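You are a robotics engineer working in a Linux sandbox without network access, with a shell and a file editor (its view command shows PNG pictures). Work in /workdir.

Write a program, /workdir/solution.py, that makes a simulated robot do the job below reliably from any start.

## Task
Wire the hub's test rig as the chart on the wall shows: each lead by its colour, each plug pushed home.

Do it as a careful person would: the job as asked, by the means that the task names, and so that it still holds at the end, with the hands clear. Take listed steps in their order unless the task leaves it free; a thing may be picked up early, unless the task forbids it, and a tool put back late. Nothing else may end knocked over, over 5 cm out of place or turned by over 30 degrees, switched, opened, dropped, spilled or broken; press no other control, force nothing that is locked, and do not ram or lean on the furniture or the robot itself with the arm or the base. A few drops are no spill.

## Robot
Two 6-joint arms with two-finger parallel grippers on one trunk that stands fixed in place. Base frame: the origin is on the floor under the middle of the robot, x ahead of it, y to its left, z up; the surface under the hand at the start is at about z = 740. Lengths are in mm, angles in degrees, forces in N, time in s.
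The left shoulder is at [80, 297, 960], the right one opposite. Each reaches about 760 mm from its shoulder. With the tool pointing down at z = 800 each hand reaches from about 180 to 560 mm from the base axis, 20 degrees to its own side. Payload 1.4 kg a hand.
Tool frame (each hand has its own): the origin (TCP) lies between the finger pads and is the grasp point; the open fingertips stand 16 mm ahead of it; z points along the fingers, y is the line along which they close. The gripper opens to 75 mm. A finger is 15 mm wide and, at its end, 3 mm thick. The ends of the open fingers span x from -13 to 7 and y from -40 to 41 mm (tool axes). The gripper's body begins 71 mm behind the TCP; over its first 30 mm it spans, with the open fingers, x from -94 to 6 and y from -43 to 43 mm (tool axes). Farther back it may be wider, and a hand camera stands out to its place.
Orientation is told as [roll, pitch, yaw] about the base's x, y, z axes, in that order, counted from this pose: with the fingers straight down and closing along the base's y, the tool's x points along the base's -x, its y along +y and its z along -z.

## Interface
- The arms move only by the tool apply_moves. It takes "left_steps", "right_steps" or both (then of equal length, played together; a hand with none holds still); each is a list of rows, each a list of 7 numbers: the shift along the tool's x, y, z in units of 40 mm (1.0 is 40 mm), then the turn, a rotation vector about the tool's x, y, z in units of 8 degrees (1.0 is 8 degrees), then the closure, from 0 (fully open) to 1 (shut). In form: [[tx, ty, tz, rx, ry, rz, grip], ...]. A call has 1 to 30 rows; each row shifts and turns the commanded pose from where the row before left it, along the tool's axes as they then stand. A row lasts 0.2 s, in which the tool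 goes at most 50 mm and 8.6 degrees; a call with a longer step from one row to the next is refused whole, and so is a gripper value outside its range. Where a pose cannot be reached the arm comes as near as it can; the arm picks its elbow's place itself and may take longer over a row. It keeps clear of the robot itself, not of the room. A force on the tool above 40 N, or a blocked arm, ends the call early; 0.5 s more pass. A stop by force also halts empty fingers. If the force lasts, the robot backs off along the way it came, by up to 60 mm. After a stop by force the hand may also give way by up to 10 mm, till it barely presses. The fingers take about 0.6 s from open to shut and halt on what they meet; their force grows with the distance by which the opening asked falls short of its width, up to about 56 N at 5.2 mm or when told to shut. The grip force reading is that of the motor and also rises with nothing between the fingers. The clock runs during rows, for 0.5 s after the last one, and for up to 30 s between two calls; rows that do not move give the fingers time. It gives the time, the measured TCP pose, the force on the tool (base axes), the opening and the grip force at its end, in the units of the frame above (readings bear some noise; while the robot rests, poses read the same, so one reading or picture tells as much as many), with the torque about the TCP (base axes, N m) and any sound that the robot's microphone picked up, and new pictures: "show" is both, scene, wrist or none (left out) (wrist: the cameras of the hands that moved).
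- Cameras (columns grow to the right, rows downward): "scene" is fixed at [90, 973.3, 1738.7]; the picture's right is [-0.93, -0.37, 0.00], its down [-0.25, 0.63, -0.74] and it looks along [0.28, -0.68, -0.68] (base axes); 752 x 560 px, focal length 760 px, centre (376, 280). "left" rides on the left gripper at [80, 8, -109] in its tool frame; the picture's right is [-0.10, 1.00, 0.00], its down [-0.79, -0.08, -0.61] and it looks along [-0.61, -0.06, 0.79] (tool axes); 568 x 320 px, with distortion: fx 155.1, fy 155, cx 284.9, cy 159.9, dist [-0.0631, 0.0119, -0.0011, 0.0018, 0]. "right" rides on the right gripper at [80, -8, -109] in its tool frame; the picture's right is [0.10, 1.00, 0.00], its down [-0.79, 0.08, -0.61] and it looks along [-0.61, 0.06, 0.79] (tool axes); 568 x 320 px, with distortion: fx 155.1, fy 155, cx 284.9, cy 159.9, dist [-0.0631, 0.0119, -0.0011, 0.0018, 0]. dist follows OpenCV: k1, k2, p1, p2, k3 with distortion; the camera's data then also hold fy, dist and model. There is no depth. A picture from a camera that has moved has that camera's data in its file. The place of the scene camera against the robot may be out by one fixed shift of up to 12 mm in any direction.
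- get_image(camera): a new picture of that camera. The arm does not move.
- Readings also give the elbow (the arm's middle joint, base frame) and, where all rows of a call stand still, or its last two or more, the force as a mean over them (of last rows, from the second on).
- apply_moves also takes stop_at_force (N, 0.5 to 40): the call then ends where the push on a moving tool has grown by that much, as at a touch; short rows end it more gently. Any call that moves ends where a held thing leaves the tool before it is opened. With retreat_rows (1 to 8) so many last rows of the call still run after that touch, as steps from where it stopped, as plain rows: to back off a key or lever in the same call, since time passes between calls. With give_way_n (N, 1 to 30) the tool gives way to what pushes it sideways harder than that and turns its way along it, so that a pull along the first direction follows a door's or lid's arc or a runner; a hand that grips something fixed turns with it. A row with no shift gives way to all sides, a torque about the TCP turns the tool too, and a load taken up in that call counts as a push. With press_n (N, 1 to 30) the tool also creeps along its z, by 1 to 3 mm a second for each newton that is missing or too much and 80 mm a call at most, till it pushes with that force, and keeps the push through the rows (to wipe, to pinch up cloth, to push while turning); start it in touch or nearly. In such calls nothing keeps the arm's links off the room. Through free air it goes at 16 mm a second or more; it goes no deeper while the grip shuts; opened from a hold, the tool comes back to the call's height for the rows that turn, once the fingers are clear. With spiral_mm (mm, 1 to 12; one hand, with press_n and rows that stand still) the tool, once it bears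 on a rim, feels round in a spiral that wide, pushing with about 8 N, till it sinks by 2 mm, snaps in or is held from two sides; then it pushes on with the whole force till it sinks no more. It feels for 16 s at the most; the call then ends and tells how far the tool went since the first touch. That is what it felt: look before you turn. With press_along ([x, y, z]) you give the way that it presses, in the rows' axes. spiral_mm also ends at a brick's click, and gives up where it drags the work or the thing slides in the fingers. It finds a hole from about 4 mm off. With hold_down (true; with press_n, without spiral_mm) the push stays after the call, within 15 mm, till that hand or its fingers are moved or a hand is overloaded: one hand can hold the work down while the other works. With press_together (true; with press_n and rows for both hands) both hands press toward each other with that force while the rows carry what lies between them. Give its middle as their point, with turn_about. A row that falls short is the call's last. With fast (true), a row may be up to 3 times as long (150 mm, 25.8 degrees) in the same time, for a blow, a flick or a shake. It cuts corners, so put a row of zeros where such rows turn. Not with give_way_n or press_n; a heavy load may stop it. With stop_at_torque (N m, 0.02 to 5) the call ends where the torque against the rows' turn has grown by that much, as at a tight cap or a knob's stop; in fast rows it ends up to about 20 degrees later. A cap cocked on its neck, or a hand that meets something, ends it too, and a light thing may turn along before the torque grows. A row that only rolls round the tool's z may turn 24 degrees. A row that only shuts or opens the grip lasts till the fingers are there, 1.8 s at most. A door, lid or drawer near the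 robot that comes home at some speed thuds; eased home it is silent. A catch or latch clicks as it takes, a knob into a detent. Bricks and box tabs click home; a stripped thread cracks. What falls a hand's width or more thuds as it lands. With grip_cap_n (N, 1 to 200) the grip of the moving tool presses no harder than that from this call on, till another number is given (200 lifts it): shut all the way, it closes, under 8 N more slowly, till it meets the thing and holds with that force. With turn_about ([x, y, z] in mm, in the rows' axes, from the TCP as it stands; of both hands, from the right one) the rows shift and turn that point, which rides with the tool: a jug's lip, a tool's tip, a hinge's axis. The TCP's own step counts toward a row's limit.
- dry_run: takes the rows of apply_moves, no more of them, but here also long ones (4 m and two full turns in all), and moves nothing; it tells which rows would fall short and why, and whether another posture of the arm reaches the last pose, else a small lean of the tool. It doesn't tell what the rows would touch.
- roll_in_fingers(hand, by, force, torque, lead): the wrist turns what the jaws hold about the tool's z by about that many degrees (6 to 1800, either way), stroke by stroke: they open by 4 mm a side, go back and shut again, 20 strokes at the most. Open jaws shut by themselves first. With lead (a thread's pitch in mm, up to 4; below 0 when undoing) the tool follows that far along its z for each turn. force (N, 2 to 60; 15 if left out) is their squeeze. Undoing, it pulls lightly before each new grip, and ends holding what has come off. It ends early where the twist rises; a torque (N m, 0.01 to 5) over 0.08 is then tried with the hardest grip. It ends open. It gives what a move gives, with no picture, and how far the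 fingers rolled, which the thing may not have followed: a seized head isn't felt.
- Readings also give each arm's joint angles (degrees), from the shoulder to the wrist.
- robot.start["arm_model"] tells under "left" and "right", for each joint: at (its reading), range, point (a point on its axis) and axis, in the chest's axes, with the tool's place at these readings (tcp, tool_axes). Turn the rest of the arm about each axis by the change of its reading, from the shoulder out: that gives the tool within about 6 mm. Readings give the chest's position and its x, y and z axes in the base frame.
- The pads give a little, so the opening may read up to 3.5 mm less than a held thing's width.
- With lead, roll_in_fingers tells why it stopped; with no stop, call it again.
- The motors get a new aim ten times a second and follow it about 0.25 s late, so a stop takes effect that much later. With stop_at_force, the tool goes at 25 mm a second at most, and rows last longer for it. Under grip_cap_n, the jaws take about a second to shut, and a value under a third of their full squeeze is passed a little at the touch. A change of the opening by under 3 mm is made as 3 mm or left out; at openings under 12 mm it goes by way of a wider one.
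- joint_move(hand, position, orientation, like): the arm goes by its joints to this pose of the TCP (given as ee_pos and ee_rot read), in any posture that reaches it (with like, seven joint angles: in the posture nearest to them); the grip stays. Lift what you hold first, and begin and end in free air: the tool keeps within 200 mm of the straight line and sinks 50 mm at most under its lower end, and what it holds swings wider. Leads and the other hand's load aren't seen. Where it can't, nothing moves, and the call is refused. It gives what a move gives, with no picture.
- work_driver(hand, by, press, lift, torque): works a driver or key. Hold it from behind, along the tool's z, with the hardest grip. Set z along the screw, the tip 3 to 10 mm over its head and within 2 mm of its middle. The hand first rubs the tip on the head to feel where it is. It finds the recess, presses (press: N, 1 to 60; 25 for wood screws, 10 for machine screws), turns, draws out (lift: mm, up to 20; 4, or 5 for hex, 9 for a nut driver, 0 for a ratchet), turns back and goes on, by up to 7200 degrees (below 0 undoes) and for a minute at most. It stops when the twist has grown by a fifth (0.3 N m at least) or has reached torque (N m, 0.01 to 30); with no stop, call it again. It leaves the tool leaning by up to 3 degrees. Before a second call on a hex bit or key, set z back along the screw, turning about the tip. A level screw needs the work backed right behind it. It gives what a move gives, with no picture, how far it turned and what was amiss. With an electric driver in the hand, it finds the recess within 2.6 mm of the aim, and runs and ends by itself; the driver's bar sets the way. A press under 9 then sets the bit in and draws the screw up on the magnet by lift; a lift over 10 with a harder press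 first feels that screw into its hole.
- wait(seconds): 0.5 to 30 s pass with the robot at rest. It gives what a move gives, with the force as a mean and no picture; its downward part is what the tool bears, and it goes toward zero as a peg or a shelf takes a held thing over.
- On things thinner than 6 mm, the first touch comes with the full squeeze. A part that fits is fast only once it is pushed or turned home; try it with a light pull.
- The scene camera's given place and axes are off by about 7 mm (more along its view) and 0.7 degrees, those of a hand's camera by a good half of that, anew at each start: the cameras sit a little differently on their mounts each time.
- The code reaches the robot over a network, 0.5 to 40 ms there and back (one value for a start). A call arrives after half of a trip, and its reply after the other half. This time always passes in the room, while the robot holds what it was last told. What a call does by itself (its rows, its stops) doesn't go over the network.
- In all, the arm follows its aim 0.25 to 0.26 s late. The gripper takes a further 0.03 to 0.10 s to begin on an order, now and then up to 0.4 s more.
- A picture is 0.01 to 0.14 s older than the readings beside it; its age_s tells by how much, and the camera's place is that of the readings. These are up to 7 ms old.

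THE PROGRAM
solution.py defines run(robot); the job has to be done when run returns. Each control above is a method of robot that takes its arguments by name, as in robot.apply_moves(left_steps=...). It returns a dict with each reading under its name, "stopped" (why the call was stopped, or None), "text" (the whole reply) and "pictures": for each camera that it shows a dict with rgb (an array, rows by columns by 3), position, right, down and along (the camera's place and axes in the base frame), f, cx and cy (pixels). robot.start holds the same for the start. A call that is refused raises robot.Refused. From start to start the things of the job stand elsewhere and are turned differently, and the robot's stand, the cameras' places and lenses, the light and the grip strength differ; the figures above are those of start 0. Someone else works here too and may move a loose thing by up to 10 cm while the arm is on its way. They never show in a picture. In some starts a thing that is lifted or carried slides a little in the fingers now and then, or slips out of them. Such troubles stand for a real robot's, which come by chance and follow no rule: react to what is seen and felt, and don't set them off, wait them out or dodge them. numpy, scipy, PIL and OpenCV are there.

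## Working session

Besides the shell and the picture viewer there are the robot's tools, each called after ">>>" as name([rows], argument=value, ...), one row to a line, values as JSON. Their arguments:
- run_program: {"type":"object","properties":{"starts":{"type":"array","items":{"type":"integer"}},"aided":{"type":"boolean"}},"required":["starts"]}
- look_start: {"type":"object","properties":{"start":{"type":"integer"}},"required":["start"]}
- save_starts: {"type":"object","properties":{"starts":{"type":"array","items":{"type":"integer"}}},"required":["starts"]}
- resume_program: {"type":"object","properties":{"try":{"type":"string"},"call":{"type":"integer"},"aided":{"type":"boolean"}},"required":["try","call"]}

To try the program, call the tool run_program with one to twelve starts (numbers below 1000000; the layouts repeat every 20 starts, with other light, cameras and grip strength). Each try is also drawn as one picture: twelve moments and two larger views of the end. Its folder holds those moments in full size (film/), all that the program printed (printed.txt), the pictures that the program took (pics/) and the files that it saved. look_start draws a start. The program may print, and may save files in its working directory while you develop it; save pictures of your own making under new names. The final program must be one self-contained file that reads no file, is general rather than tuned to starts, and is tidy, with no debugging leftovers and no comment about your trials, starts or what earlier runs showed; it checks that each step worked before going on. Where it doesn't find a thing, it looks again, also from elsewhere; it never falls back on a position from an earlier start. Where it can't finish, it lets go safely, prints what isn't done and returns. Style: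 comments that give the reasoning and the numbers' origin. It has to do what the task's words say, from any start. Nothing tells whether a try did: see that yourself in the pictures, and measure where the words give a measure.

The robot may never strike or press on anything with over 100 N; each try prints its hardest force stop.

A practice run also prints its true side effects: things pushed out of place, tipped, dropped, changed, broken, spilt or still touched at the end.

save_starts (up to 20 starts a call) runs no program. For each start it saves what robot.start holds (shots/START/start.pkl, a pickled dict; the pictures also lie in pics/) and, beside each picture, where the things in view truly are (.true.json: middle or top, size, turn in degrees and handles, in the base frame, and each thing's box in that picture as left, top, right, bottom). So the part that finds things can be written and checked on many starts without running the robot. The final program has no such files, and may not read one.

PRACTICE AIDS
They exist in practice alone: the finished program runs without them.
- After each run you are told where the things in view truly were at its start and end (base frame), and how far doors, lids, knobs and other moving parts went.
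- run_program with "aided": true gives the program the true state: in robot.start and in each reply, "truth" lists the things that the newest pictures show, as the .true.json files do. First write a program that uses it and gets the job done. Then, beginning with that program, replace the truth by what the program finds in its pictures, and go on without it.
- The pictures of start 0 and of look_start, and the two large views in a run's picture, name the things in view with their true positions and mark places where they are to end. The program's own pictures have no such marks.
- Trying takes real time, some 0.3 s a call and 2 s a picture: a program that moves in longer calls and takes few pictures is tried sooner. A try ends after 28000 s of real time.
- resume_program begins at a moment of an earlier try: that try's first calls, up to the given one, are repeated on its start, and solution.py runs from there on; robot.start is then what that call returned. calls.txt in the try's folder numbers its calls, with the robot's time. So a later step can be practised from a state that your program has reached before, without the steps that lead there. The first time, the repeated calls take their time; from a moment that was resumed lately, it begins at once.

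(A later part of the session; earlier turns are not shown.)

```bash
                bench.add(self.hover(self.hands_for(y)[0], x, np.clip(y, -700, 30), (0,), 'search'))
            spots = self.spots(bench, colour)
            if len(spots) == len(self.empty_sockets(colour)) or spots and len(points) > 1:
                break
        return spots

    def identify(self, colour, spots, views, bench):
        """Tell which socket each plug is for: by its kind if that shows, else so that the cord is not crossed."""
        spots, sockets = sorted(spots, key=lambda place: -place[1]), self.empty_sockets(colour)
        if len(spots) < len(sockets):
            sockets.sort(key=lambda name: abs(mouth_of(name)[1, 3] - spots[0][1]))
        orders = [sockets] if plug_for(sockets[0]) is plug_for(sockets[-1]) else [sockets, sockets[::-1]]
        ways = [[Loose(colour, *pair, views, bench) for pair in zip(order, spots)] for order in orders]
        return min(ways, key=lambda way: sum(loose.rest for loose in way) + 0.3 * (way is not ways[0]))

    def sight(self, colour, urgency):
        """Find the lead's loose plugs, the most urgent one first, and look at that one closely."""
        places = self.expected[colour]
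        aim = np.mean([behind(place, 12.5) for place in places if apart(place, places[0]) < 110], 0)
        socket = min(self.empty_sockets(colour), key=lambda name: abs(mouth_of(name)[1, 3] - aim[1]))
        for attempt in range(3):
            views = self.hover(self.hand_for(socket, aim), *aim[:2])
            bench = Bench().add(views)
            spots = self.spots(bench, colour)
            if len(spots) < (1 if attempt else len(self.empty_sockets(colour))):
                spots = self.search(bench, colour, *aim[:2])
            if not spots:
                log('NOT FOUND', colour, truth(colour))   #DBG
                return []
            plugs = sorted(self.identify(colour, spots, views, bench), key=urgency, reverse=True)
            self.expected[colour] = [loose.place for loose in plugs]
            socket, off = plugs[0].socket, behind(plugs[0].place, 12.5) - aim
            if -20 < off[0] < 50 and abs(off[1]) < 55:
                break
            aim = aim + off
        log('SIGHT', socket, [(p.place, p.rest, len(p.cord)) for p in plugs], 'truth', truth(colour))   #DBG
        return plugs

    def inspect(self):
        """Look along the sockets. Returns the poses of the plugs that may have come loose; those gone are struck off."""
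        views, doubtful = [], {}
        row = (-40, 60, 160, 270, 380, 490, 590, 690)
        for s in row if self.active is self.left else row[::-1]:
            hand = self.use(self.hands_for(-s)[0])
            hand.opening = 0
            views += self.look_from(hand, [leaning([-62, -s, 34], 22)], 'inspect')
        for colour, sockets in CHART.items():
            for socket in self.seated.intersection(sockets):
                mouth = mouth_of(socket)
                close = [view for view in views if view.fixed and abs(view.T[1, 3] - mouth[1, 3]) < 170]
                empty = [x for x in (self.finder.mouth_likeness(view, socket) for view in close) if x is not None]
                T = fit_plug(close, plug_for(socket), mouth, near(mouth, [4, 1, 1, 2, 4, 4]))[0]
                log('INSPECT', socket, np.array(empty), nudge_of(inverse(mouth) @ T), truth(colour))   #DBG
                if empty and np.mean(sorted(empty)[-2:]) > 0.72:   # a mouth with a plug in it stays under 0.62
                    self.seated.remove(socket)
                    self.expected[colour].append(np.array([-60, mouth[1, 3], 0]))
                elif T[0, 3] < -4.5 or abs(heading(T)) > 7:
                    doubtful[socket] = T
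        return doubtful


# -------------------------------------------------------------------- the job

class Grasp:
    """A way to take a loose plug: by its body, or by its cord at a station behind that."""

    def __init__(self, loose, place, station, lean, reverse):
        self.loose, self.station, self.lean, self.reverse = loose, station, lean, reverse
        self.point = place                        # where the fingers come down
        self.place = behind(place, station)       # where the plug would lie if its cord were straight
        self.width, self.height = loose.plug.body[1:] if station == BODY else (4, loose.plug.body[2] / 2 + 3)
        self.direct = (station, lean, reverse) == (BODY, LEAN, False)   # only this one fits before a socket

    def tool(self, place, lean=None, roll=0):
        """The tool's pose with the plug at this place; another lean or a roll tilts the plug with the hand."""
        plug, lean = self.loose.plug, self.lean if lean is None else lean
        lift = shift(z=22 * np.sin(np.radians(abs(lean - self.lean))))
        return lift @ lying_at(plug, *place) @ nudge([0, 0, 0, roll, 0, 0]) @ grasp_of(plug, lean, self.station, self.reverse)


class Job(Scout):
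    def __init__(self, robot):
        super().__init__(robot)
        self.bights = {colour: bight(colour) for colour in CHART}
        self.tried = []             # points where the fingers have come down without getting a plug's body
        self.on_top = []            # places where a plug was laid from above, so no cord lies over it
        self.failures = Counter()   # by socket: plugs that did not go home
        self.rolls = (55, -55)

    # --- planning

    def taken_room(self, colour, planned=False):
        """The bights of the other leads that are plugged in, and if `planned` of all that come before this one."""
        before = list(CHART)[:list(CHART).index(colour)] if planned else []
        maps = [bights for other, bights in self.bights.items()
                if other in before or other != colour and self.seated.intersection(CHART[other])]
        return np.max(maps + [np.full_like(self.bights[colour], -99)], 0)

    def best_grasp(self, hand, loose, direct):
        """The grasp that promises most. A plug under seated cords is better drawn out by its own than lifted."""
        clutter, room = loose.bench.clutter([loose]), self.taken_room(loose.colour)
        free = any(apart(loose.place, place) < 30 for place in self.on_top)
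        holds = [(behind(loose.place, -BODY), BODY)] + [(place, -38 - 6 * k) for k, place in enumerate(loose.cord)][1::2]
        options = []
        for (point, station), lean, reverse in itertools.product(holds, (LEAN, 25, 10, -5), (False, True)):
            grasp = Grasp(loose, point, station, lean, reverse)
            if abs((point[2] + 180 * reverse + 180) % 360 - 180) > 100:
                continue
            beside = grasp.width / 2 + np.arange(2.0, 8)
            cost = 0 if grasp.direct and direct else 0.9 + abs(lean - 20) / 200
            cost += 4 * mean_at(clutter, point, grid(range(-10, 8), np.r_[beside, -beside]))[0]
            cost += 1.5 * mean_at(clutter, point, grid(range(-45, -10, 2), range(-16, 17, 2)))[0]
            cost += 1.2 * sum(apart(point, there) < 8 for there in self.tried)
            if station != BODY:
                cost += 0.5 - station / 200 - 0.5 * mean_at(loose.bench.share(loose.colour), point, grid([-4, 0, 4], [0]))[0]
            if not free:
                cost += 1.2 * ramp(mean_at(room, point, [(-10, 0)])[0], -6, 6)
            options.append((cost, grasp))
        for cost, grasp in sorted(options, key=lambda option: option[0]):
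            goal = grasp.tool(grasp.place)
            if hand.reaches(goal, shift(z=25) @ goal) and is_clear(goal, grasp.width + 12, self.seated):
                log('GRASP', hand.side, (grasp.station, grasp.lean, grasp.reverse), cost, min(o[0] for o in options))   #DBG
                return grasp
        return None

    def staging_costs(self, hand, loose, mate):
        """Places for a plug that is to go in next, with their costs: free, turned to the rig and towards its socket."""
        here, mouth = loose.place, mouth_of(loose.socket)
        stride = 70 if hand.reaches(mouth @ grasp_of(loose.plug)) else 130   # else the other hand has to get it
        wanted = here[1] + np.clip(mouth[1, 3] - here[1], -stride, stride)
        places = grid(range(-65, -190, -15), wanted + np.arange(-72, 73, 12),
                      {np.clip(here[2], -most, most) for most in (20, 55, 85, 180)})
        costs = np.abs(places - [-85, wanted, 0]) @ [1 / 200, 1 / 150, 1 / 60]
        costs += 0.6 * ramp(intrusion(self.taken_room(loose.colour), loose.plug, places), -5, 15)
        return places, costs + self.crowding(loose.bench.clutter([loose]), loose, mate, places)

    def waiting_costs(self, loose, mate, both):
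        """Places for a plug that has to wait out of the way; with `both`, there must be room for its mate beside it."""
        places = grid(range(-50, -215, -7), loose.place[1] + np.arange(-112, 113, 7), [np.clip(loose.place[2], -35, 35)])
        room, plugs = self.taken_room(loose.colour, True), [loose, mate] if both else [loose]
        clutter = loose.bench.clutter(plugs)
        costs = np.abs(places - loose.place) @ [1 / 400, 1 / 200, 0]
        for plug in plugs:
            its = places + [0, 33 * np.sign(plug.place[1] - loose.place[1]), 0]
            costs += np.maximum(intrusion(room, plug.plug, its) + 4, 0) / 8
            costs += self.crowding(clutter, plug, None if both else mate, its)
        return places, costs

    @staticmethod
    def crowding(clutter, loose, mate, places):
        """The cost of lying on other leads, beyond the plug's mate (which would twist the cord) or off the bench."""
        costs = 4 * mean_at(clutter, places, grid(range(-36, 9, 2), range(-18, 19, 2)))
        costs += 1.5 * mean_at(clutter, places, grid(range(-100, -36, 3), range(-8, 9, 2)))
        if mate:
            costs += 1.5 * ramp((places[:, 1] - mate.place[1]) * np.sign(loose.place[1] - mate.place[1]), 26, 10)
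        return costs + 99 * (np.abs(places[:, 1] + 353) > 378)   # the bench reaches from y = 46 to -752

    def best_place(self, hand, grasp, places, costs, roll):
        """The cheapest place that the hand reaches, and the tool's pose there. It had best allow a direct grasp."""
        best, least = None, 50
        for k in np.argsort(costs):
            if costs[k] > least:
                break
            direct = lying_at(grasp.loose.plug, *places[k]) @ grasp_of(plug_for(grasp.loose.socket))
            cost = costs[k] + 0.7 * (not any(each.reaches(direct) for each in (self.left, self.right)))
            for lean in range(int(grasp.lean), -6, -15) if cost < least else []:
                goal = grasp.tool(places[k], lean, roll)
                if hand.reaches(goal, shift(z=22) @ goal) and is_clear(goal, 28, self.seated):
                    best, least = (places[k], goal), cost
                    break
        return best

    # --- doing

    def pick_up(self, loose, direct):
        """Take hold of a plug and get it out from under the seated ones. Returns the hand and its grasp, or None."""
        first = self.hand_for(loose.socket, loose.place)
        for hand in (first, self.left if first is self.right else self.right):
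            grasp = self.best_grasp(hand, loose, direct)
            if grasp:
                break
        else:
            log('NO GRASP')   #DBG
            self.phantoms.append(loose.place)
            return None
        goal, by_body = grasp.tool(grasp.place), grasp.station == BODY
        view = self.use(hand).take(goal, grasp.width + 12, grasp.height, 5 if by_body else 2.2,
                                   direct and grasp.direct and self.failures[loose.socket] % 2 == 1)
        # The width between the fingers tells the plug's kind better than the pictures do. A cord reads under 3 mm.
        felt = [(socket, plug) for socket in [loose.socket] + self.empty_sockets(loose.colour)
                for plug in postures(socket) if by_body and view and hand.holds(plug)]
        log('shut', view is not None, hand.gap(), view and view.tool[2, 3] - goal[2, 3])   #DBG
        if not felt:
            self.tried.append(grasp.point)
            if by_body and view and hand.gap() < 3:
                self.phantoms.append(loose.place)
            if by_body or not view or hand.gap() > 4:
                hand.let_go(max(grasp.width, hand.gap()))
                return None
        else:
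            loose.socket, loose.plug = felt[0]
            grasp.held = held_at(view, lying_at(loose.plug, *loose.place))
            grasp.direct &= view.tool[2, 3] - goal[2, 3] < 2.2 and loose.plug is plug_for(loose.socket)
        front = max(behind(grasp.place, -10)[0], grasp.point[0])
        hand.move(shift(min(0, -46 - front), 0, 6) @ goal, step=20)
        return hand, grasp

    def set_aside(self, hand, grasp, places, costs, lifted=False):
        """Lay the held plug down in the best of these places; one that lay on its side is rolled over."""
        loose, rolls = grasp.loose, (0,)
        if grasp.station == BODY and loose.plug is not plug_for(loose.socket):
            self.rolls = self.rolls[::-1]   # which way the cord's twist lets it lie flat is not known
            rolls = self.rolls + rolls
        found = next(filter(None, (self.best_place(hand, grasp, places, costs, roll) for roll in rolls)), None)
        place, goal = found or (grasp.place, grasp.tool(grasp.place))
        # Sliding keeps the lead flat and draws it out from under others, but the fingers must not meet any.
        way = np.linspace(grasp.point, behind(place, -grasp.station), 12)
        low = not lifted and View.sample(self.taken_room(loose.colour), on_map(way, grid([0], [-9, 9]))).max() < 0
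        log('ASIDE', place, low, found is not None)   #DBG
        hand.lay_down(goal, low)
        self.on_top += [] if low or grasp.station != BODY else [place]
        self.expected[loose.colour][0] = place

    def deliver(self, hand, grasp, mate):
        """Carry the held plug to its socket and push it home."""
        loose, (x, y, turned) = grasp.loose, grasp.place
        mouth = mouth_of(loose.socket)
        if mate:
            # Going sideways first opens the lead's U and leaves the mate well before the rig. Rising on the
            # way keeps the U from standing up, but only behind x = -110 are the seated cords low enough for it.
            x, way = min(x, -56), mouth[1, 3] - y
            crowded = x > -110 and any(abs(SOCKETS[name][0] + y) < 110 for name in self.seated)
            first = pose(euler(yaw=turned / 2), (x, y if crowded else y + np.clip(way, -55, 55), 20))
            hand.move(first @ inverse(grasp.held), shift(x, mouth[1, 3], 22) @ inverse(grasp.held), step=30)
        if hand.plug_in(SOCKETS[loose.socket][1], grasp.held, loose.socket, True):
            hand.let_go(loose.plug.body[1])
            self.seated.add(loose.socket)
            others = self.expected[loose.colour][1:] or [loose.place][:len(self.empty_sockets(loose.colour))]
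            self.expected[loose.colour] = [place + [0, 0.1 * (mouth[1, 3] - y), 0] for place in others]
            log('DONE', loose.socket, len(self.seated), hand.reading['time'])   #DBG
            return
        log('FAILED', loose.socket, hand.gap())   #DBG
        self.failures[loose.socket] += 1
        hand.withdraw()
        if hand.gap() < 2:   # it has slipped out somewhere on the way
            self.expected[loose.colour][0] = np.array([-80, (y + mouth[1, 3]) / 2, 0])
        else:
            loose.place = np.array([-80, mouth[1, 3], 0])
            self.set_aside(hand, grasp, *self.staging_costs(hand, loose, None), lifted=True)

    def make_room(self, colour):
        """Move the plugs of the later leads out of where this lead's cord is going to hang."""
        bights = self.bights[colour]
        centre = np.mean([mouth_of(name)[1, 3] for name in CHART[colour]])

        def in_the_way(loose):
            return intrusion(bights, loose.plug, loose.place)[0] > 3

        for other in list(CHART)[:list(CHART).index(colour):-1]:
            for _ in range(5):
                if not self.expected[other] or intrusion(bights, PLUGS["round"], self.expected[other]).max() < -4:
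                    break
                # The outer plug goes first, to leave room for the inner one.
                loose, mate = (self.sight(other, lambda p: (in_the_way(p), abs(p.place[1] - centre))) + [None] * 2)[:2]
                if not (loose and in_the_way(loose)):
                    break
                places, costs = self.waiting_costs(loose, mate, mate and in_the_way(mate))
                log('ROOM', colour, intrusion(bights, loose.plug, loose.place)[0], places[costs.argmin()], costs.min())   #DBG
                taken = self.pick_up(loose, False)
                if taken:
                    self.set_aside(*taken, places, costs)

    def step(self, colour):
        """Put the lead's next plug into its socket, or at least where it can be taken better. Returns whether it was seen.

        A cord keeps its U shape, so a plug drags its mate along. The one that
        has farthest to go outwards goes first: that opens the U, where moving
        inwards would wind it into a loop.
        """
        def outwards(loose):
            return (mouth_of(loose.socket)[1, 3] - loose.place[1]) * (1 if loose.socket == CHART[colour][0] else -1)

        loose, mate = (self.sight(colour, outwards) + [None] * 2)[:2]
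        taken = loose and self.pick_up(loose, True)
        if taken:
            hand, grasp = taken
            if grasp.direct and hand.reaches(shift(3) @ mouth_of(loose.socket) @ grasp_of(loose.plug)):
                self.deliver(hand, grasp, mate)
            else:
                self.set_aside(hand, grasp, *self.staging_costs(hand, loose, mate))
        return loose is not None

    def press_again(self, socket, T):
        """Take a plug where it sits in its socket and push it. Returns whether it was found home already."""
        plug, mouth = plug_for(socket), mouth_of(socket)
        T = shift(np.clip(T[0, 3], -6, 0)) @ mouth
        hand = self.use(self.hand_for(socket, place_of(T)))
        view = hand.take(shift(z=1) @ T @ grasp_of(plug), plug.body[1] + 9, plug.body[2])
        home = view is not None and hand.holds(plug) and not hand.push_home(plug, held_at(view, T), mouth, [22])
        log('AGAIN', socket, home, hand.gap())   #DBG
        hand.let_go(plug.body[1])
        return home

    def work(self):
        if not self.find_rig():
            return
        self.survey()
        for attempt in range(5):
            for colour in ORDER:
                if attempt == 0:
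                    self.make_room(colour)
                for _ in range(10):
                    if self.active.reading['time'] > CAP: log('CAP'); return self.inspect() if CAP > 500 else None   #DBG
                    if not self.empty_sockets(colour) or not self.step(colour):
                        break
            home = [self.press_again(socket, T) for socket, T in self.inspect().items()]
            if len(self.seated) == len(SOCKETS) and all(home):
                break

    def finish(self):
        self.active.grip(max(self.active.opening, self.active.gap() + 10))
        self.park(self.active)
        for colour in CHART:
            for socket in self.empty_sockets(colour):
                print("Not done: the %s lead is not in %s." % (colour, socket))


CAP = 820   #DBG
ORDER = list(CHART)   #DBG


def run(robot):
    robot = record(robot)   #DBG
    job = Job(robot)
    try:
        job.work()
    except Exception:   #DBG
        import traceback; log(traceback.format_exc()); print(traceback.format_exc()[-300:])   #DBG
    finally:
        job.seated |= set(SOCKETS) if len(job.seated) < 12 else set()   #DBG
        job.finish()
E
dev/build.sh; python -c "import solution"; python -m pyflakes solution.py 2>&1 | head
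```

```text
python3.13: No module named pyflakes
```

```bash
cd /workdir && ls && wc -l src/*.py && cat dev/build.sh && cat src/00*.py src/05*.py src/10*.py
```

```text
dev
old
pics
runs
shots
solution.py
src
start0
    2 src/05_debug.py
  118 src/10_geometry.py
  216 src/20_rig.py
  312 src/30_arm.py
  159 src/40_plugs.py
  201 src/45_bench.py
  296 src/50_hand.py
  486 src/60_job.py
 1790 total
#!/bin/bash
cd /workdir; cat src/[0-9]*.py > dev/core.py; cp dev/core.py solution.py
import sys; sys.path.insert(0,'/workdir/dev')   #DBG
from dbg import log, note, odd, record, truth   #DBG
import copy
import itertools
from collections import Counter

import cv2
import numpy as np
from PIL import Image, ImageDraw, ImageFont
from scipy.optimize import least_squares
from scipy.spatial.transform import Rotation

# ------------------------------------------------------------------ geometry
# Poses are 4 x 4 matrices, lengths are mm and angles degrees. The "rig frame"
# has its origin in the middle of the first socket, x into the boxes' common
# front, y to the left and z up.

FINGERS_DOWN = np.diag([-1.0, 1.0, -1.0])


def pose(rotation=None, position=(0, 0, 0)):
    T = np.eye(4)
    T[:3, :3] = np.eye(3) if rotation is None else rotation
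    T[:3, 3] = position
    return T


def turn(vector):
    """Rotation matrix of a rotation vector in degrees."""
    return cv2.Rodrigues(np.radians(np.asarray(vector, float)))[0]


def turn_of(rotation):
    return Rotation.from_matrix(rotation[:3, :3]).as_rotvec(degrees=True)


def nudge(x):
    """The pose that shifts by x[:3] and turns by the rotation vector x[3:6]."""
    return pose(turn(x[3:6]), x[:3])


def nudge_of(T):
    return np.r_[T[:3, 3], turn_of(T)]


def shift(x=0.0, y=0.0, z=0.0):
    return pose(position=(x, y, z))


def inverse(T):
    return pose(T[:3, :3].T, -T[:3, :3].T @ T[:3, 3])


def carry(T, points):
    return np.asarray(points, float) @ T[:3, :3].T + T[:3, 3]


def euler(roll=0.0, pitch=0.0, yaw=0.0):
    return Rotation.from_euler("xyz", [roll, pitch, yaw], degrees=True).as_matrix()


def leaning(position, lean, yaw=0.0):
    """Tool pose with the fingers pointing down and `lean` degrees forward."""
    return pose(euler(0, -lean, yaw) @ FINGERS_DOWN, position)


def heading(T):
    """Which way a pose's x axis points, seen from above."""
    return np.degrees(np.arctan2(T[1, 0], T[0, 0]))


def blur(image, sigma):
    return cv2.GaussianBlur(image, (0, 0), sigma)


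class View:
    """A picture together with its lens and the pose T of its camera."""

    def __init__(self, picture):
        self.rgb = picture["rgb"].astype(np.float32)
        self.grey = self.rgb @ np.float32([0.4, 0.45, 0.15])
        self.focal = np.array([picture["f"], picture.get("fy", picture["f"])], float)
        self.centre = np.array([picture["cx"], picture["cy"]], float)
        self.dist = np.array(picture.get("dist", np.zeros(5)), float)
        axes = np.array([picture[k] for k in ("right", "down", "along")], float).T
        self.told = pose(Rotation.from_matrix(axes).as_matrix(), picture["position"])
        self.T = self.told

    def project(self, points, T=None):
        """Pixels of points; those behind or far beside the lens land far outside."""
        T = self.T if T is None else T
        q = (np.asarray(points, float) - T[:3, 3]) @ T[:3, :3]
        depth = np.maximum(q[..., 2], 1e-3)
        x, y = np.clip(q[..., 0] / depth, -4, 4), np.clip(q[..., 1] / depth, -4, 4)
        k1, k2, p1, p2, k3 = self.dist
        r2 = x * x + y * y
        k = 1 + r2 * (k1 + r2 * (k2 + r2 * k3))
        u = x * k + 2 * p1 * x * y + p2 * (r2 + 2 * x * x)
        v = y * k + 2 * p2 * x * y + p1 * (r2 + 2 * y * y)
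        return np.stack([u, v], -1) * self.focal + self.centre

    def rays(self, pixels):
        matrix = np.array([[self.focal[0], 0, self.centre[0]], [0, self.focal[1], self.centre[1]], [0, 0, 1]])
        flat = cv2.undistortPoints(np.asarray(pixels, float).reshape(-1, 1, 2), matrix, self.dist)[:, 0]
        return np.c_[flat, np.ones(len(flat))] @ self.T[:3, :3].T

    def on_level(self, pixels, z):
        rays = self.rays(pixels)
        return self.T[:3, 3] + rays * ((z - self.T[2, 3]) / rays[:, 2])[:, None]

    def inside(self, pixels, margin=2):
        size = np.array(self.grey.shape[::-1])
        return np.all((pixels > margin) & (pixels < size - 1 - margin), axis=-1)

    @staticmethod
    def sample(image, pixels):
        pixels = pixels.astype(np.float32)
        return cv2.remap(image, pixels[..., 0], pixels[..., 1], cv2.INTER_LINEAR, borderMode=cv2.BORDER_REPLICATE)

cat: 'src/00*.py': No such file or directory
```

```bash
cd /workdir && cat src/20*.py src/30*.py
```

```text
# ------------------------------------------------------------------- the rig
# The rig's make: five boxes screwed to one plate, their fronts flush and all
# sockets in one row. The numbers were measured from close pictures (good to
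# 0.2 mm); "s" is the distance to the right of the first socket, so y = -s.

BENCH = -47.4   # the bench top lies this far under the row of sockets
WALL = 157.0    # and the chart this far behind the fronts

SOCKETS = {     # name: (s, the kind of plug that it takes)
    "network LAN": (0, "network"), "computer LAN": (60, "network"),
    "computer 12 V": (96, "round"), "computer USB": (132, "wide"),
    "supply 12 V": (196, "round"), "supply 5 V": (236, "round"),
    "hub 5 V": (302, "round"), "hub HOST": (332, "narrow"),
    "hub 1": (362, "wide"), "hub 2": (392, "wide"), "hub 3": (422, "wide"), "hub 4": (452, "wide"),
    "tester A": (533, "narrow"), "tester B": (569, "narrow"),
    "tester C": (605, "narrow"), "tester D": (641, "narrow"),
}
# Each lead's sockets as the chart shows them, the left one first. The leads are done in this order: a wide
# span draws its cord close to the rig, which leaves the most room for the leads that wait behind it.
CHART = {
    "red": ("hub 1", "tester C"), "green": ("hub 2", "tester A"),
    "purple": ("hub 4", "tester B"), "blue": ("hub 3", "tester D"),
    "orange": ("network LAN", "computer LAN"), "grey": ("computer USB", "hub HOST"),
    "white": ("supply 5 V", "hub 5 V"), "black": ("computer 12 V", "supply 12 V"),
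}
MOUTHS = {"network": (13.2, 9.4), "round": (6.2, 6.2), "wide": (13.0, 5.4), "narrow": (9.2, 3.4)}
FRONTS = [      # left, right, bottom, top, grey of the paint, grey of the print
    (-22, 24, -43, 38, 180, 35), (41, 152, -43, 49, 46, 200), (172, 260, -43, 78, 85, 205),
    (283.5, 470, -15, 39, 118, 35), (503, 669, -43, 79, 60, 205),
]
DISPLAYS = [(180.2, 254.0, 34.1, 57.9), (520.0, 653.5, 34.1, 57.9)]
LABELS = [      # text, middle (s, z), width, height
    ("NETWORK", 0.23, 31.46, 39.6, 5.7), ("LAN", 0.58, 17.61, 23.8, 8.6),
    ("TEST COMPUTER", 96.87, 41.47, 97.4, 8.4), ("LAN", 60.37, 17.63, 23.9, 8.7),
    ("12 V", 96.34, 17.84, 25.1, 8.7), ("USB", 131.98, 17.78, 24.3, 8.8),
    ("POWER SUPPLY", 217.45, 71.51, 78.0, 7.1), ("12 V", 196.28, 17.69, 25.1, 8.7),
    ("5 V", 236.11, 17.61, 23.3, 11.0), ("DESK HUB", 376.93, 31.52, 67.0, 9.3),
    ("5 V", 302.0, 17.64, 23.4, 10.9), ("HOST", 332.1, 17.64, 25.2, 6.5),
    ("1", 360.79, 17.6, 5.3, 10.9), ("2", 391.49, 17.71, 7.9, 10.9),
    ("3", 421.54, 17.67, 7.7, 10.9), ("4", 451.59, 17.53, 9.1, 11.1),
    ("LOAD TESTER", 586.41, 71.49, 90.3, 9.5), ("A", 532.5, 17.42, 10.9, 11.2),
    ("B", 568.62, 17.67, 9.6, 10.9), ("C", 604.49, 17.71, 10.0, 11.0), ("D", 640.58, 17.66, 9.6, 10.8),
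]
STRIP = (-70.0, 720.0, -60.0, 120.0)   # the part of the front plane that is looked at


def draw_front():
    """The rig's front as a grey drawing, 4 pixels to the mm."""
    image = np.full((int(4 * (STRIP[3] - STRIP[2])), int(4 * (STRIP[1] - STRIP[0]))), 120, np.float32)
    s = STRIP[0] + (np.arange(image.shape[1]) + 0.5) / 4
    z = STRIP[3] - (np.arange(image.shape[0]) + 0.5) / 4

    def paint(cover, grey):
        image[:] += np.clip(cover, 0, 1) * (grey - image)

    def box(left, right, bottom, top):
        across = np.clip(4 * np.minimum(s - left, right - s) + 0.5, 0, 1)
        return np.outer(np.clip(4 * np.minimum(z - bottom, top - z) + 0.5, 0, 1), across)

    for *edges, grey, _ in FRONTS:
        paint(box(*edges), grey)
    for left, right, bottom, top in DISPLAYS:
        paint(box(left - 1, right + 1, bottom - 1, top + 1), 35)
        paint(box(left, right, bottom, top), 133)
    for at, kind in SOCKETS.values():
        for rim, grey in ((0.9, 105), (0, 35)):
            w, h = np.array(MOUTHS[kind]) / 2 + rim
            disc = 4 * (w - np.hypot(s - at, z[:, None])) + 0.5
            paint(disc if kind == "round" else box(at - w, at + w, -h, h), grey)
    font = ImageFont.load_default(100)
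    for text, at, level, width, height in LABELS:
        sheet = Image.new("L", (1100, 160))
        ImageDraw.Draw(sheet).text((20, 10), text, 255, font, stroke_width=3)
        word = np.asarray(sheet.crop(sheet.getbbox()), np.float32) / 255
        u = ((s - at) / width + 0.5) * word.shape[1] + 9.5
        v = ((level - z) / height + 0.5) * word.shape[0] + 9.5
        cover = View.sample(blur(np.pad(word, 10), 2), np.stack(np.meshgrid(u, v), -1))
        paint(cover, next(f[5] for f in FRONTS if f[0] < at < f[1]))
    return image


def landmarks():
    """Small patches of the front (left, right, bottom, top) that fix a camera well."""
    patches = []
    for _, at, level, width, height in LABELS:
        pieces = max(1, round(width / 30))
        cuts = at + np.linspace(-1, 1, pieces + 1) * (width / 2 + (4 if width < 12 else 1.5))
        patches += [(a, b, level - height / 2 - 2, level + height / 2 + 2) for a, b in zip(cuts, cuts[1:])]
    for left, right, bottom, top in DISPLAYS:
        patches += [(left - 4, left + 12, bottom - 4, top + 4), (right - 12, right + 4, bottom - 4, top + 4)]
    return patches


class RigFinder:
    """Finds where a camera is from the print on the rig's front.

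    The picture is redrawn as the front would look from straight ahead if the
    camera's guessed pose were right. Where patches of the drawing turn up in
    it tells how the pose has to be corrected; this is done from coarse to fine.
    """

    def __init__(self):
        self.drawing = draw_front()
        self.scaled = {}
        self.fine = landmarks()
        self.coarse = [(-22, 24, -10, 38), (41, 152, -10, 49), (172, 260, -10, 78), (283, 365, -15, 39),
                       (345, 410, -15, 39), (385, 470, -15, 39), (503, 590, -10, 79), (582, 669, -10, 79)]

    def _scale(self, mm):
        if mm not in self.scaled:
            s = np.arange(STRIP[0], STRIP[1], mm)
            z = np.arange(STRIP[3], STRIP[2], -mm)
            S, Z = np.meshgrid(s, z)
            pixels = np.stack([4 * (S - STRIP[0]) - 0.5, 4 * (STRIP[3] - Z) - 0.5], -1)
            self.scaled[mm] = np.stack([0 * S, -S, Z], -1), View.sample(blur(self.drawing, 4 * mm), pixels)
        return self.scaled[mm]

    def matches(self, view, patches, mm, reach, least):
        """For each patch that is found: its place on the rig, its pixel and its likeness."""
        plane, drawing = self._scale(mm)
        pixels = view.project(plane)
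        seen = view.inside(pixels)
        strip = view.sample(view.grey, pixels)
        places, found, likeness = [], [], []
        pad = int(reach / mm)
        for left, right, bottom, top in patches:
            u0, u1 = int((left - STRIP[0]) / mm), int((right - STRIP[0]) / mm) + 2
            v0, v1 = int((STRIP[3] - top) / mm), int((STRIP[3] - bottom) / mm) + 2
            a, b = max(u0 - pad, 0), max(v0 - pad, 0)
            if not seen[b:v1 + pad, a:u1 + pad].any():
                continue
            score = cv2.matchTemplate(strip[b:v1 + pad, a:u1 + pad], drawing[v0:v1, u0:u1], cv2.TM_CCOEFF_NORMED)
            _, best, _, (i, j) = cv2.minMaxLoc(score)
            if best < least or not (0 < i < score.shape[1] - 1 and 0 < j < score.shape[0] - 1):
                continue
            if not seen[b + j:b + j + v1 - v0, a + i:a + i + u1 - u0].all():
                continue
            across, down = peak(score[j, i - 1:i + 2]), peak(score[j - 1:j + 2, i])
            middle = plane[(v0 + v1) // 2, (u0 + u1) // 2]
            places.append(middle)
            found.append(middle - mm * np.array([0, a + i + across - u0, b + j + down - v0]))
            likeness.append(best)
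        return np.reshape(places, (-1, 3)), view.project(np.reshape(found, (-1, 3))), np.array(likeness)

    def locate(self, view, doubt):
        """Correct view.T, whose error (a nudge) has the covariance `doubt`.

        Returns the information matrix of what was seen, or None, with view.T
        left as it was, if too few landmarks agree.
        """
        guess = view.T
        whiten = np.linalg.inv(np.linalg.cholesky(doubt))
        stages = [(self.fine, 1.0, 8, 0.6, 1.0), (self.fine, 0.6, 3, 0.7, 0.2)]
        if np.trace(doubt[:3, :3]) > 6 ** 2:
            stages = [(self.coarse, 2.0, 50, 0.5, 3.0), (self.coarse, 2.0, 20, 0.5, 2.0)] + stages[:1] + stages
        for patches, mm, reach, least, noise in stages:
            places, pixels, _ = self.matches(view, patches, mm, reach, least)
            if len(places) < 2:
                view.T = guess
                return None
            start = view.T

            def misfit(x):
                error = (view.project(places, start @ nudge(x)) - pixels) / noise
                error /= (1 + (error ** 2).sum(1, keepdims=True) / 4) ** 0.35   # lets wrong matches count little
                return np.r_[error.ravel(), whiten @ nudge_of(inverse(guess) @ start @ nudge(x))]

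            fit = least_squares(misfit, np.zeros(6), x_scale=[1, 1, 1, 0.2, 0.2, 0.2], method="lm")
            view.T = start @ nudge(fit.x)
        agree = np.linalg.norm(view.project(places) - pixels, axis=1) < 0.5
        view.landmarks = int(agree.sum())
        if agree.sum() < 6 or agree.mean() < 0.6:
            view.T = guess
            return None
        seen = fit.jac[:-6][np.repeat(agree, 2)]
        return seen.T @ seen

    def mouth_likeness(self, view, socket):
        """How well a picture shows this socket's empty mouth (1 at best), or None where it is out of sight."""
        s, kind = SOCKETS[socket]
        plane, drawing = self._scale(0.6)
        w, h = np.array(MOUTHS[kind]) / 2 + 3.5
        u0, u1 = int((s - w - STRIP[0]) / 0.6), int((s + w - STRIP[0]) / 0.6) + 2
        v0, v1 = int((STRIP[3] - h) / 0.6), int((STRIP[3] + h) / 0.6) + 2
        pixels = view.project(plane[v0 - 1:v1 + 1, u0 - 1:u1 + 1])
        if not view.inside(pixels).all() or view.sample(hand_mask(view), pixels).max() > 0.1:
            return None
        return cv2.matchTemplate(view.sample(view.grey, pixels), drawing[v0:v1, u0:u1], cv2.TM_CCOEFF_NORMED).max()

    def discover(self, view, camera):
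        """Find the rig in a picture whose camera has the pose `camera` over the floor. Returns the rig's pose or None.

        The hub, the one large yellow thing with that print, gives the first guess.
        """
        hue, colour, light = cv2.split(cv2.cvtColor(blur(view.rgb, 1).astype(np.uint8), cv2.COLOR_RGB2HSV))
        yellow = (hue > 16) & (hue < 32) & (colour > 140) & (light > 70)
        _, _, stats, middles = cv2.connectedComponentsWithStats(yellow.astype(np.uint8))
        for blob in 1 + np.argsort(-stats[1:, cv2.CC_STAT_AREA])[:4]:
            view.T = camera
            hub = view.on_level(middles[blob], BENCH_HEIGHT - BENCH + 22)[0]
            for farther in (0, -30, 30, -60, 60):
                rig = shift(*(hub + [farther - 12, 377, -22]))
                view.T = inverse(rig) @ camera
                if self.locate(view, np.diag([25, 25, 25, 3, 3, 3]) ** 2) is not None and view.landmarks >= 9:
                    return camera @ inverse(view.T)
        return None


def peak(three):
    """Where a parabola through three neighbouring values peaks."""
    return 0.5 * (three[0] - three[2]) / min(three[0] - 2 * three[1] + three[2], -1e-9)


BENCH_HEIGHT = 740.0   # over the floor, as the robot's description gives it


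# ------------------------------------------------------------------ the arms

JOINTS = [0, 1, 3, 4, 5, 6]   # of the seven angles that are told, the third is a dummy

# A finger's cross sections in the tool frame, measured from its outline in the
# hand cameras: z, x of its far edge, x of its near edge, thickness at each.
FINGER = [(16, -7.2, 6.2, 2.5, 3.1), (-13, -27.3, 7.6, 4.0, 7.4), (-35, -40.1, 7.6, 8.0, 16.5),
          (-71, -94.0, 7.6, 10.0, 30.0)]


def finger_pieces(gap, sections=3):
    """Both fingers as convex pieces of eight corners each."""
    pieces = []
    for side in (1, -1):
        rings = [[(far, side * (gap / 2 + 0.7), z), (near, side * (gap / 2 + 0.7), z),
                  (near, side * (gap / 2 + thick), z), (far, side * (gap / 2 + thin), z)]
                 for z, far, near, thin, thick in FINGER[:sections]]
        pieces += [np.array(a + b) for a, b in zip(rings, rings[1:])]
    return pieces


def finger_outline(view, gap, mount):
    """Points on the fingers' outline (tool frame) and its outward direction in the picture."""
    points, outward = [], []
    for piece in finger_pieces(gap):
        pixels = view.project(piece, mount)
        hull = cv2.convexHull(pixels.astype(np.float32), returnPoints=False)[:, 0]
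        for a, b in zip(hull, np.roll(hull, -1)):
            if piece[a, 2] != piece[b, 2] or piece[a, 2] == FINGER[0][0]:   # no cut between two pieces
                along = pixels[b] - pixels[a]
                count = max(1, int(np.linalg.norm(along) / 3))
                points += [piece[a] + (piece[b] - piece[a]) * (k + 0.5) / count for k in range(count)]
                outward += [np.array([along[1], -along[0]]) / np.linalg.norm(along)] * count
    return np.array(points), np.array(outward)


class Chain:
    """An arm's kinematics as the motors see it, in the base frame."""

    def __init__(self, start, side):
        model = start["arm_model"][side]
        chest = pose(np.array(start["chest axes"], float).T, start["chest position"])
        self.zero = np.array(model["at"])[JOINTS]
        self.limits = np.array(model["range"])[JOINTS]
        self.points = carry(chest, np.array(model["point"])[JOINTS])
        axes = np.array(model["axis"])[JOINTS] @ chest[:3, :3].T
        self.axes = axes / np.linalg.norm(axes, axis=1, keepdims=True)
        self.tool = chest @ pose(Rotation.from_matrix(np.array(model["tool_axes"]).T).as_matrix(), model["tcp"])

    def forward(self, q):
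        """The tool's pose, and its Jacobian in mm and degrees for each degree."""
        T, axes, points = np.eye(4), [], []
        for axis, point, angle in zip(self.axes, self.points, q - self.zero):
            axes.append(T[:3, :3] @ axis)
            points.append(carry(T, point))
            R = turn(axis * angle)
            T = T @ pose(R, point - R @ point)
        T = T @ self.tool
        return T, np.vstack([np.radians(np.cross(axes, T[:3, 3] - np.array(points))).T, np.transpose(axes)])

    def solve(self, goal, q):
        """Joint angles near q that put the tool at goal, or None."""
        q = np.array(q, float)
        for _ in range(40):
            T, J = self.forward(q)
            error = np.r_[goal[:3, 3] - T[:3, 3], turn_of(goal[:3, :3] @ T[:3, :3].T)]
            if np.abs(error).max() < 0.01:
                return q
            step = np.linalg.lstsq(J, error, rcond=None)[0]
            q += step / max(1, np.abs(step).max() / 15)
        return None


class Arm:
    """One arm with its hand camera. Poses going in and out are true poses in the rig frame.

    The motors' readings are off by some degrees, so a Kalman filter keeps
    estimating 18 numbers from each picture of the rig: the joints' offsets,
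    the camera's seat on the hand and the rig's place before the robot.
    """

    # How far a joint's command must lead it before it moves (measured on slow sweeps).
    LAG = np.array([0.3, 0.85, 0.45, 0.7, 0.4, 0.4])
    # The joints are springs: 80 and, in the wrist, 10 N m to the radian (from force readings against their lag).
    STIFFNESS = np.array([80e3, 80e3, 80e3, 10e3, 10e3, 10e3])
    WRIST_PITCH = np.eye(6)[3]

    def __init__(self, robot, side, finder, rig):
        self.robot, self.side, self.finder = robot, side, finder
        self.chain = Chain(robot.start, side)
        self.reading = robot.start
        self.command = self.told()
        self.opening = 75.0
        self.heard = ""
        self.rows = []
        self.bound_for = self.angles()
        self.seat = inverse(self.told()) @ View(robot.start["pictures"][side]).told
        self.rig = rig
        self.state = np.zeros(18)
        self.doubt = np.diag(np.r_[1, 1, 1, 3, 1, 4, 4, 4, 4, 0.4, 0.4, 0.4, 15, 15, 8, 0.3, 0.3, 1] ** 2)
        self.last_look = self.angles()

    # --- where the hand is

    def told(self):
        return pose(euler(*self.reading[self.side + "_ee_rot"]) @ FINGERS_DOWN, self.reading[self.side + "_ee_pos"])

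    def angles(self):
        """The motors' angles; the pose is told more finely than they are."""
        coarse = np.array(self.reading[self.side + "_joint angles"])[JOINTS]
        fine = self.chain.solve(self.told(), coarse)
        return coarse if fine is None else fine

    def tool(self, q=None, state=None):
        q = self.angles() if q is None else q
        state = self.state if state is None else state
        return inverse(self.rig @ nudge(state[12:])) @ self.chain.forward(q + state[:6])[0]

    def mount(self, state=None):
        return self.seat @ nudge((self.state if state is None else state)[6:12])

    def rig_pose(self):
        return self.rig @ nudge(self.state[12:])

    def angles_for(self, goal, near=None):
        near = self.chain.zero * [0, 1, 1, 1, 1, 0] if near is None else near
        q = self.chain.solve(self.rig_pose() @ goal, near + self.state[:6])
        return None if q is None else q - self.state[:6]

    def reaches(self, *goals):
        """Whether the arm takes all these poses with room to spare, in its joints and from the robot's stand."""
        for goal in goals:
            # Dry runs show the stand to bar the camera within 190 and the fingers within 230 mm.
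            places = carry(self.rig_pose() @ goal, [self.seat[:3, 3], (0, 0, 0)])
            if np.any((places[:, 0] < (197, 237)) & (places[:, 2] < 880)):
                return False
            q = self.angles_for(goal)
            if q is None or np.any(q < self.chain.limits[:, 0] + [5, 5, 30, 5, 5, 5]):   # nor with a straight elbow
                return False
            if np.any(q > self.chain.limits[:, 1] - 5):
                return False
        return True

    def rates(self, q, point):
        """How a point of the tool moves with each joint, in mm to the degree."""
        here = carry(self.tool(q), point)
        return np.transpose([(carry(self.tool(q + 0.01 * e), point) - here) / 0.01 for e in np.eye(6)])

    def lead(self, q, point, force):
        """How far each joint's command must lead it to press with this force at a point of the tool."""
        return np.degrees(np.degrees(self.rates(q, point).T @ np.array(force, float)) / self.STIFFNESS)

    def gap(self):
        return self.reading[self.side + "_opening"]

    def force(self):
        return np.array(self.reading.get(self.side + "_mean force", self.reading[self.side + "_wrist_force"]))

    def look(self, tag=''):
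        """End the moves, take a picture and learn from it. Its `fixed` tells whether the rig was seen."""
        self.go()
        view = View(self.robot.get_image(camera=self.side)["pictures"][self.side])
        q = self.angles()
        # Play and sag in the joints change with every move, the more the longer it is.
        wander = 0.1 + 0.008 * np.minimum(np.abs(q - self.last_look), 30)
        self.doubt[:6, :6] += np.diag(wander ** 2)
        self.last_look = q
        for _ in range(2):
            guess = self.tool(q) @ self.mount()
            H = np.transpose([nudge_of(inverse(guess) @ self.tool(q, x) @ self.mount(x)) / 0.01
                              for x in self.state + 0.01 * np.eye(18)])
            expected = H @ self.doubt @ H.T
            view.T = guess
            information = self.finder.locate(view, expected)
            view.fixed = information is not None
            if not view.fixed:
                break
            correction = nudge_of(inverse(guess) @ view.T)
            linear = np.abs(correction[3:]).max() < 1   # a longer step has to be taken again from where it ends
            self.learn(H, correction, information if linear else np.zeros((6, 6)))
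            if linear:
                break
        view.tool = view.T @ inverse(self.mount())
        view.gap = self.gap()
        note(self, view, tag)   #DBG
        return view

    def learn(self, H, correction, information):
        """Kalman update: a fit with this information has moved H @ state by `correction`."""
        expected = H @ self.doubt @ H.T
        gain = self.doubt @ H.T @ np.linalg.inv(expected)
        self.state = self.state + gain @ correction
        doubt = self.doubt - gain @ (expected - np.linalg.inv(np.linalg.inv(expected) + information)) @ gain.T
        self.doubt = (doubt + doubt.T) / 2

    def find_fingers(self, groups):
        """Learn the camera's seat from the fingers' outline. Each group holds views with one opening.

        The fingers are darker than nearly all that passes behind them, so the
        brightest value of each pixel leaves them alone on a light ground.
        """
        view = groups[0][0]
        images = [blur(np.max([v.grey for v in group], 0), 0.7) for group in groups]
        gaps = [group[0].gap for group in groups]
        H = np.eye(18)[6:12]
        whiten = np.linalg.inv(np.linalg.cholesky(H @ self.doubt @ H.T))
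        start = self.mount()

        def contrast(offset):
            total = 0.0
            for image, (points, outward) in zip(images, outlines):
                pixels = view.project(points, start @ nudge(offset))[None]
                total += (view.sample(image, pixels + 1.5 * outward) - view.sample(image, pixels - 1.5 * outward)).sum()
            return total

        outlines = [finger_outline(view, gap, start) for gap in gaps]
        grid = np.arange(-12.0, 12.1, 1.5)
        x = max((np.array([a, b, c, 0, 0, 0]) for a in grid for b in grid for c in (-7, 0, 7)), key=contrast)
        for reach in (4, 3, 2, 2):
            steps = np.arange(-reach, reach + 0.01, 0.25)
            edges = []
            for image, gap in zip(images, gaps):
                points, outward = finger_outline(view, gap, start @ nudge(x))
                pixels = view.project(points, start @ nudge(x))
                profile = view.sample(image, pixels[:, None] + outward[:, None] * steps[:, None])
                rise = np.gradient(cv2.GaussianBlur(profile, (9, 1), 2), axis=1)
                edges.append((points, outward, pixels + outward * steps[rise.argmax(1), None]))
            points, outward, pixels = (np.concatenate(part) for part in zip(*edges))

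            def misfit(x):
                return np.r_[((view.project(points, start @ nudge(x)) - pixels) * outward).sum(1) / 0.5, whiten @ x]

            fit = least_squares(misfit, x, loss="soft_l1")
            x = fit.x
        if np.median(np.abs(fit.fun[:-6])) > 1:
            return False
        self.learn(H, x, fit.jac[:-6].T @ fit.jac[:-6])
        return True

    # --- moving: rows are gathered, and played by go() or look()

    def send(self, posture, step=45.0):
        """Add rows, of at most `step` mm and 8 degrees, that take the motors' command to this posture."""
        goal = self.chain.forward(posture)[0]
        way, spin = goal[:3, 3] - self.command[:3, 3], turn_of(inverse(self.command) @ goal)
        count = int(max(1, np.ceil(np.linalg.norm(way) / step), np.ceil(np.linalg.norm(spin) / 8)))
        for k in range(count):
            axes = self.command[:3, :3] @ turn(spin * k / count)
            self.rows.append([*(axes.T @ way / count / 40), *(spin / count / 8), 1 - self.opening / 75])
        self.command = goal

    def pause(self, rows=1):
        self.rows += [[0.0] * 6 + [1 - self.opening / 75]] * rows

    def grip(self, opening):
        self.opening = opening
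        self.pause(2)

    def move(self, *goals, step=45.0):
        """Go through these poses, leading each joint by its lag."""
        for goal in goals:
            q, aim = self.bound_for, self.angles_for(goal)
            if aim is None:
                continue
            aim = np.clip(aim, *(self.chain.limits + [4, -4]).T)
            if abs(aim[5] - q[5]) > 90:   # the shorter way round might run into the wrist's stop
                halfway = pose(self.tool((q + aim) / 2)[:3, :3], (self.tool(q)[:3, 3] + goal[:3, 3]) / 2)
                between = self.angles_for(halfway, (q + aim) / 2)
                self.send((q + aim) / 2 if between is None else between, step)
            self.send(aim + self.LAG * np.clip((aim - q) / 0.3, -1, 1), step)
            self.bound_for = aim

    def travel(self, goal, height=32.0, step=45.0):
        """Go to a pose by way of a height that clears the plugs and their cords."""
        ends = (self.tool(self.bound_for), goal)
        self.move(*[shift(z=height - T[2, 3]) @ T for T in ends if T[2, 3] < height - 8], goal, step=step)

    def go(self, **options):
        """Play the rows. Returns whether all of them ran."""
        rows, self.rows = np.array(self.rows).tolist(), []
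        whole = True
        while rows and whole:
            self.reading = self.robot.apply_moves(**{self.side + "_steps": rows[:30]}, **options)
            self.heard += self.reading.get("heard", "")
            rows = rows[30:]
            whole = not self.reading["stopped"] and "out of reach" not in self.reading["text"]
        if not whole:
            log("halt", self.side, odd(self.reading))   #DBG
            self.regain()
        self.bound_for = self.angles()
        return whole

    def regain(self):
        """After a halt the commanded pose is unknown; a joint move to where the tool stands sets it anew."""
        self.command = self.told()
        try:
            self.reading = self.robot.joint_move(hand=self.side, position=self.reading[self.side + "_ee_pos"],
                                                 orientation=self.reading[self.side + "_ee_rot"],
                                                 like=self.reading[self.side + "_joint angles"])
        except self.robot.Refused as refusal:
            print("The %s arm goes on from its measured pose: %s" % (self.side, refusal))

    def commanded(self):
        q = self.chain.solve(self.command, self.angles())
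        return self.angles() if q is None else q

    def strain(self):
        """How far the command leads the wrist's joints beyond their friction, as it must against a taut cord."""
        lead = self.commanded() - self.angles()
        return (lead - np.clip(lead, -self.LAG, self.LAG)) * [0, 0, 0, 1, 1, 1]
```

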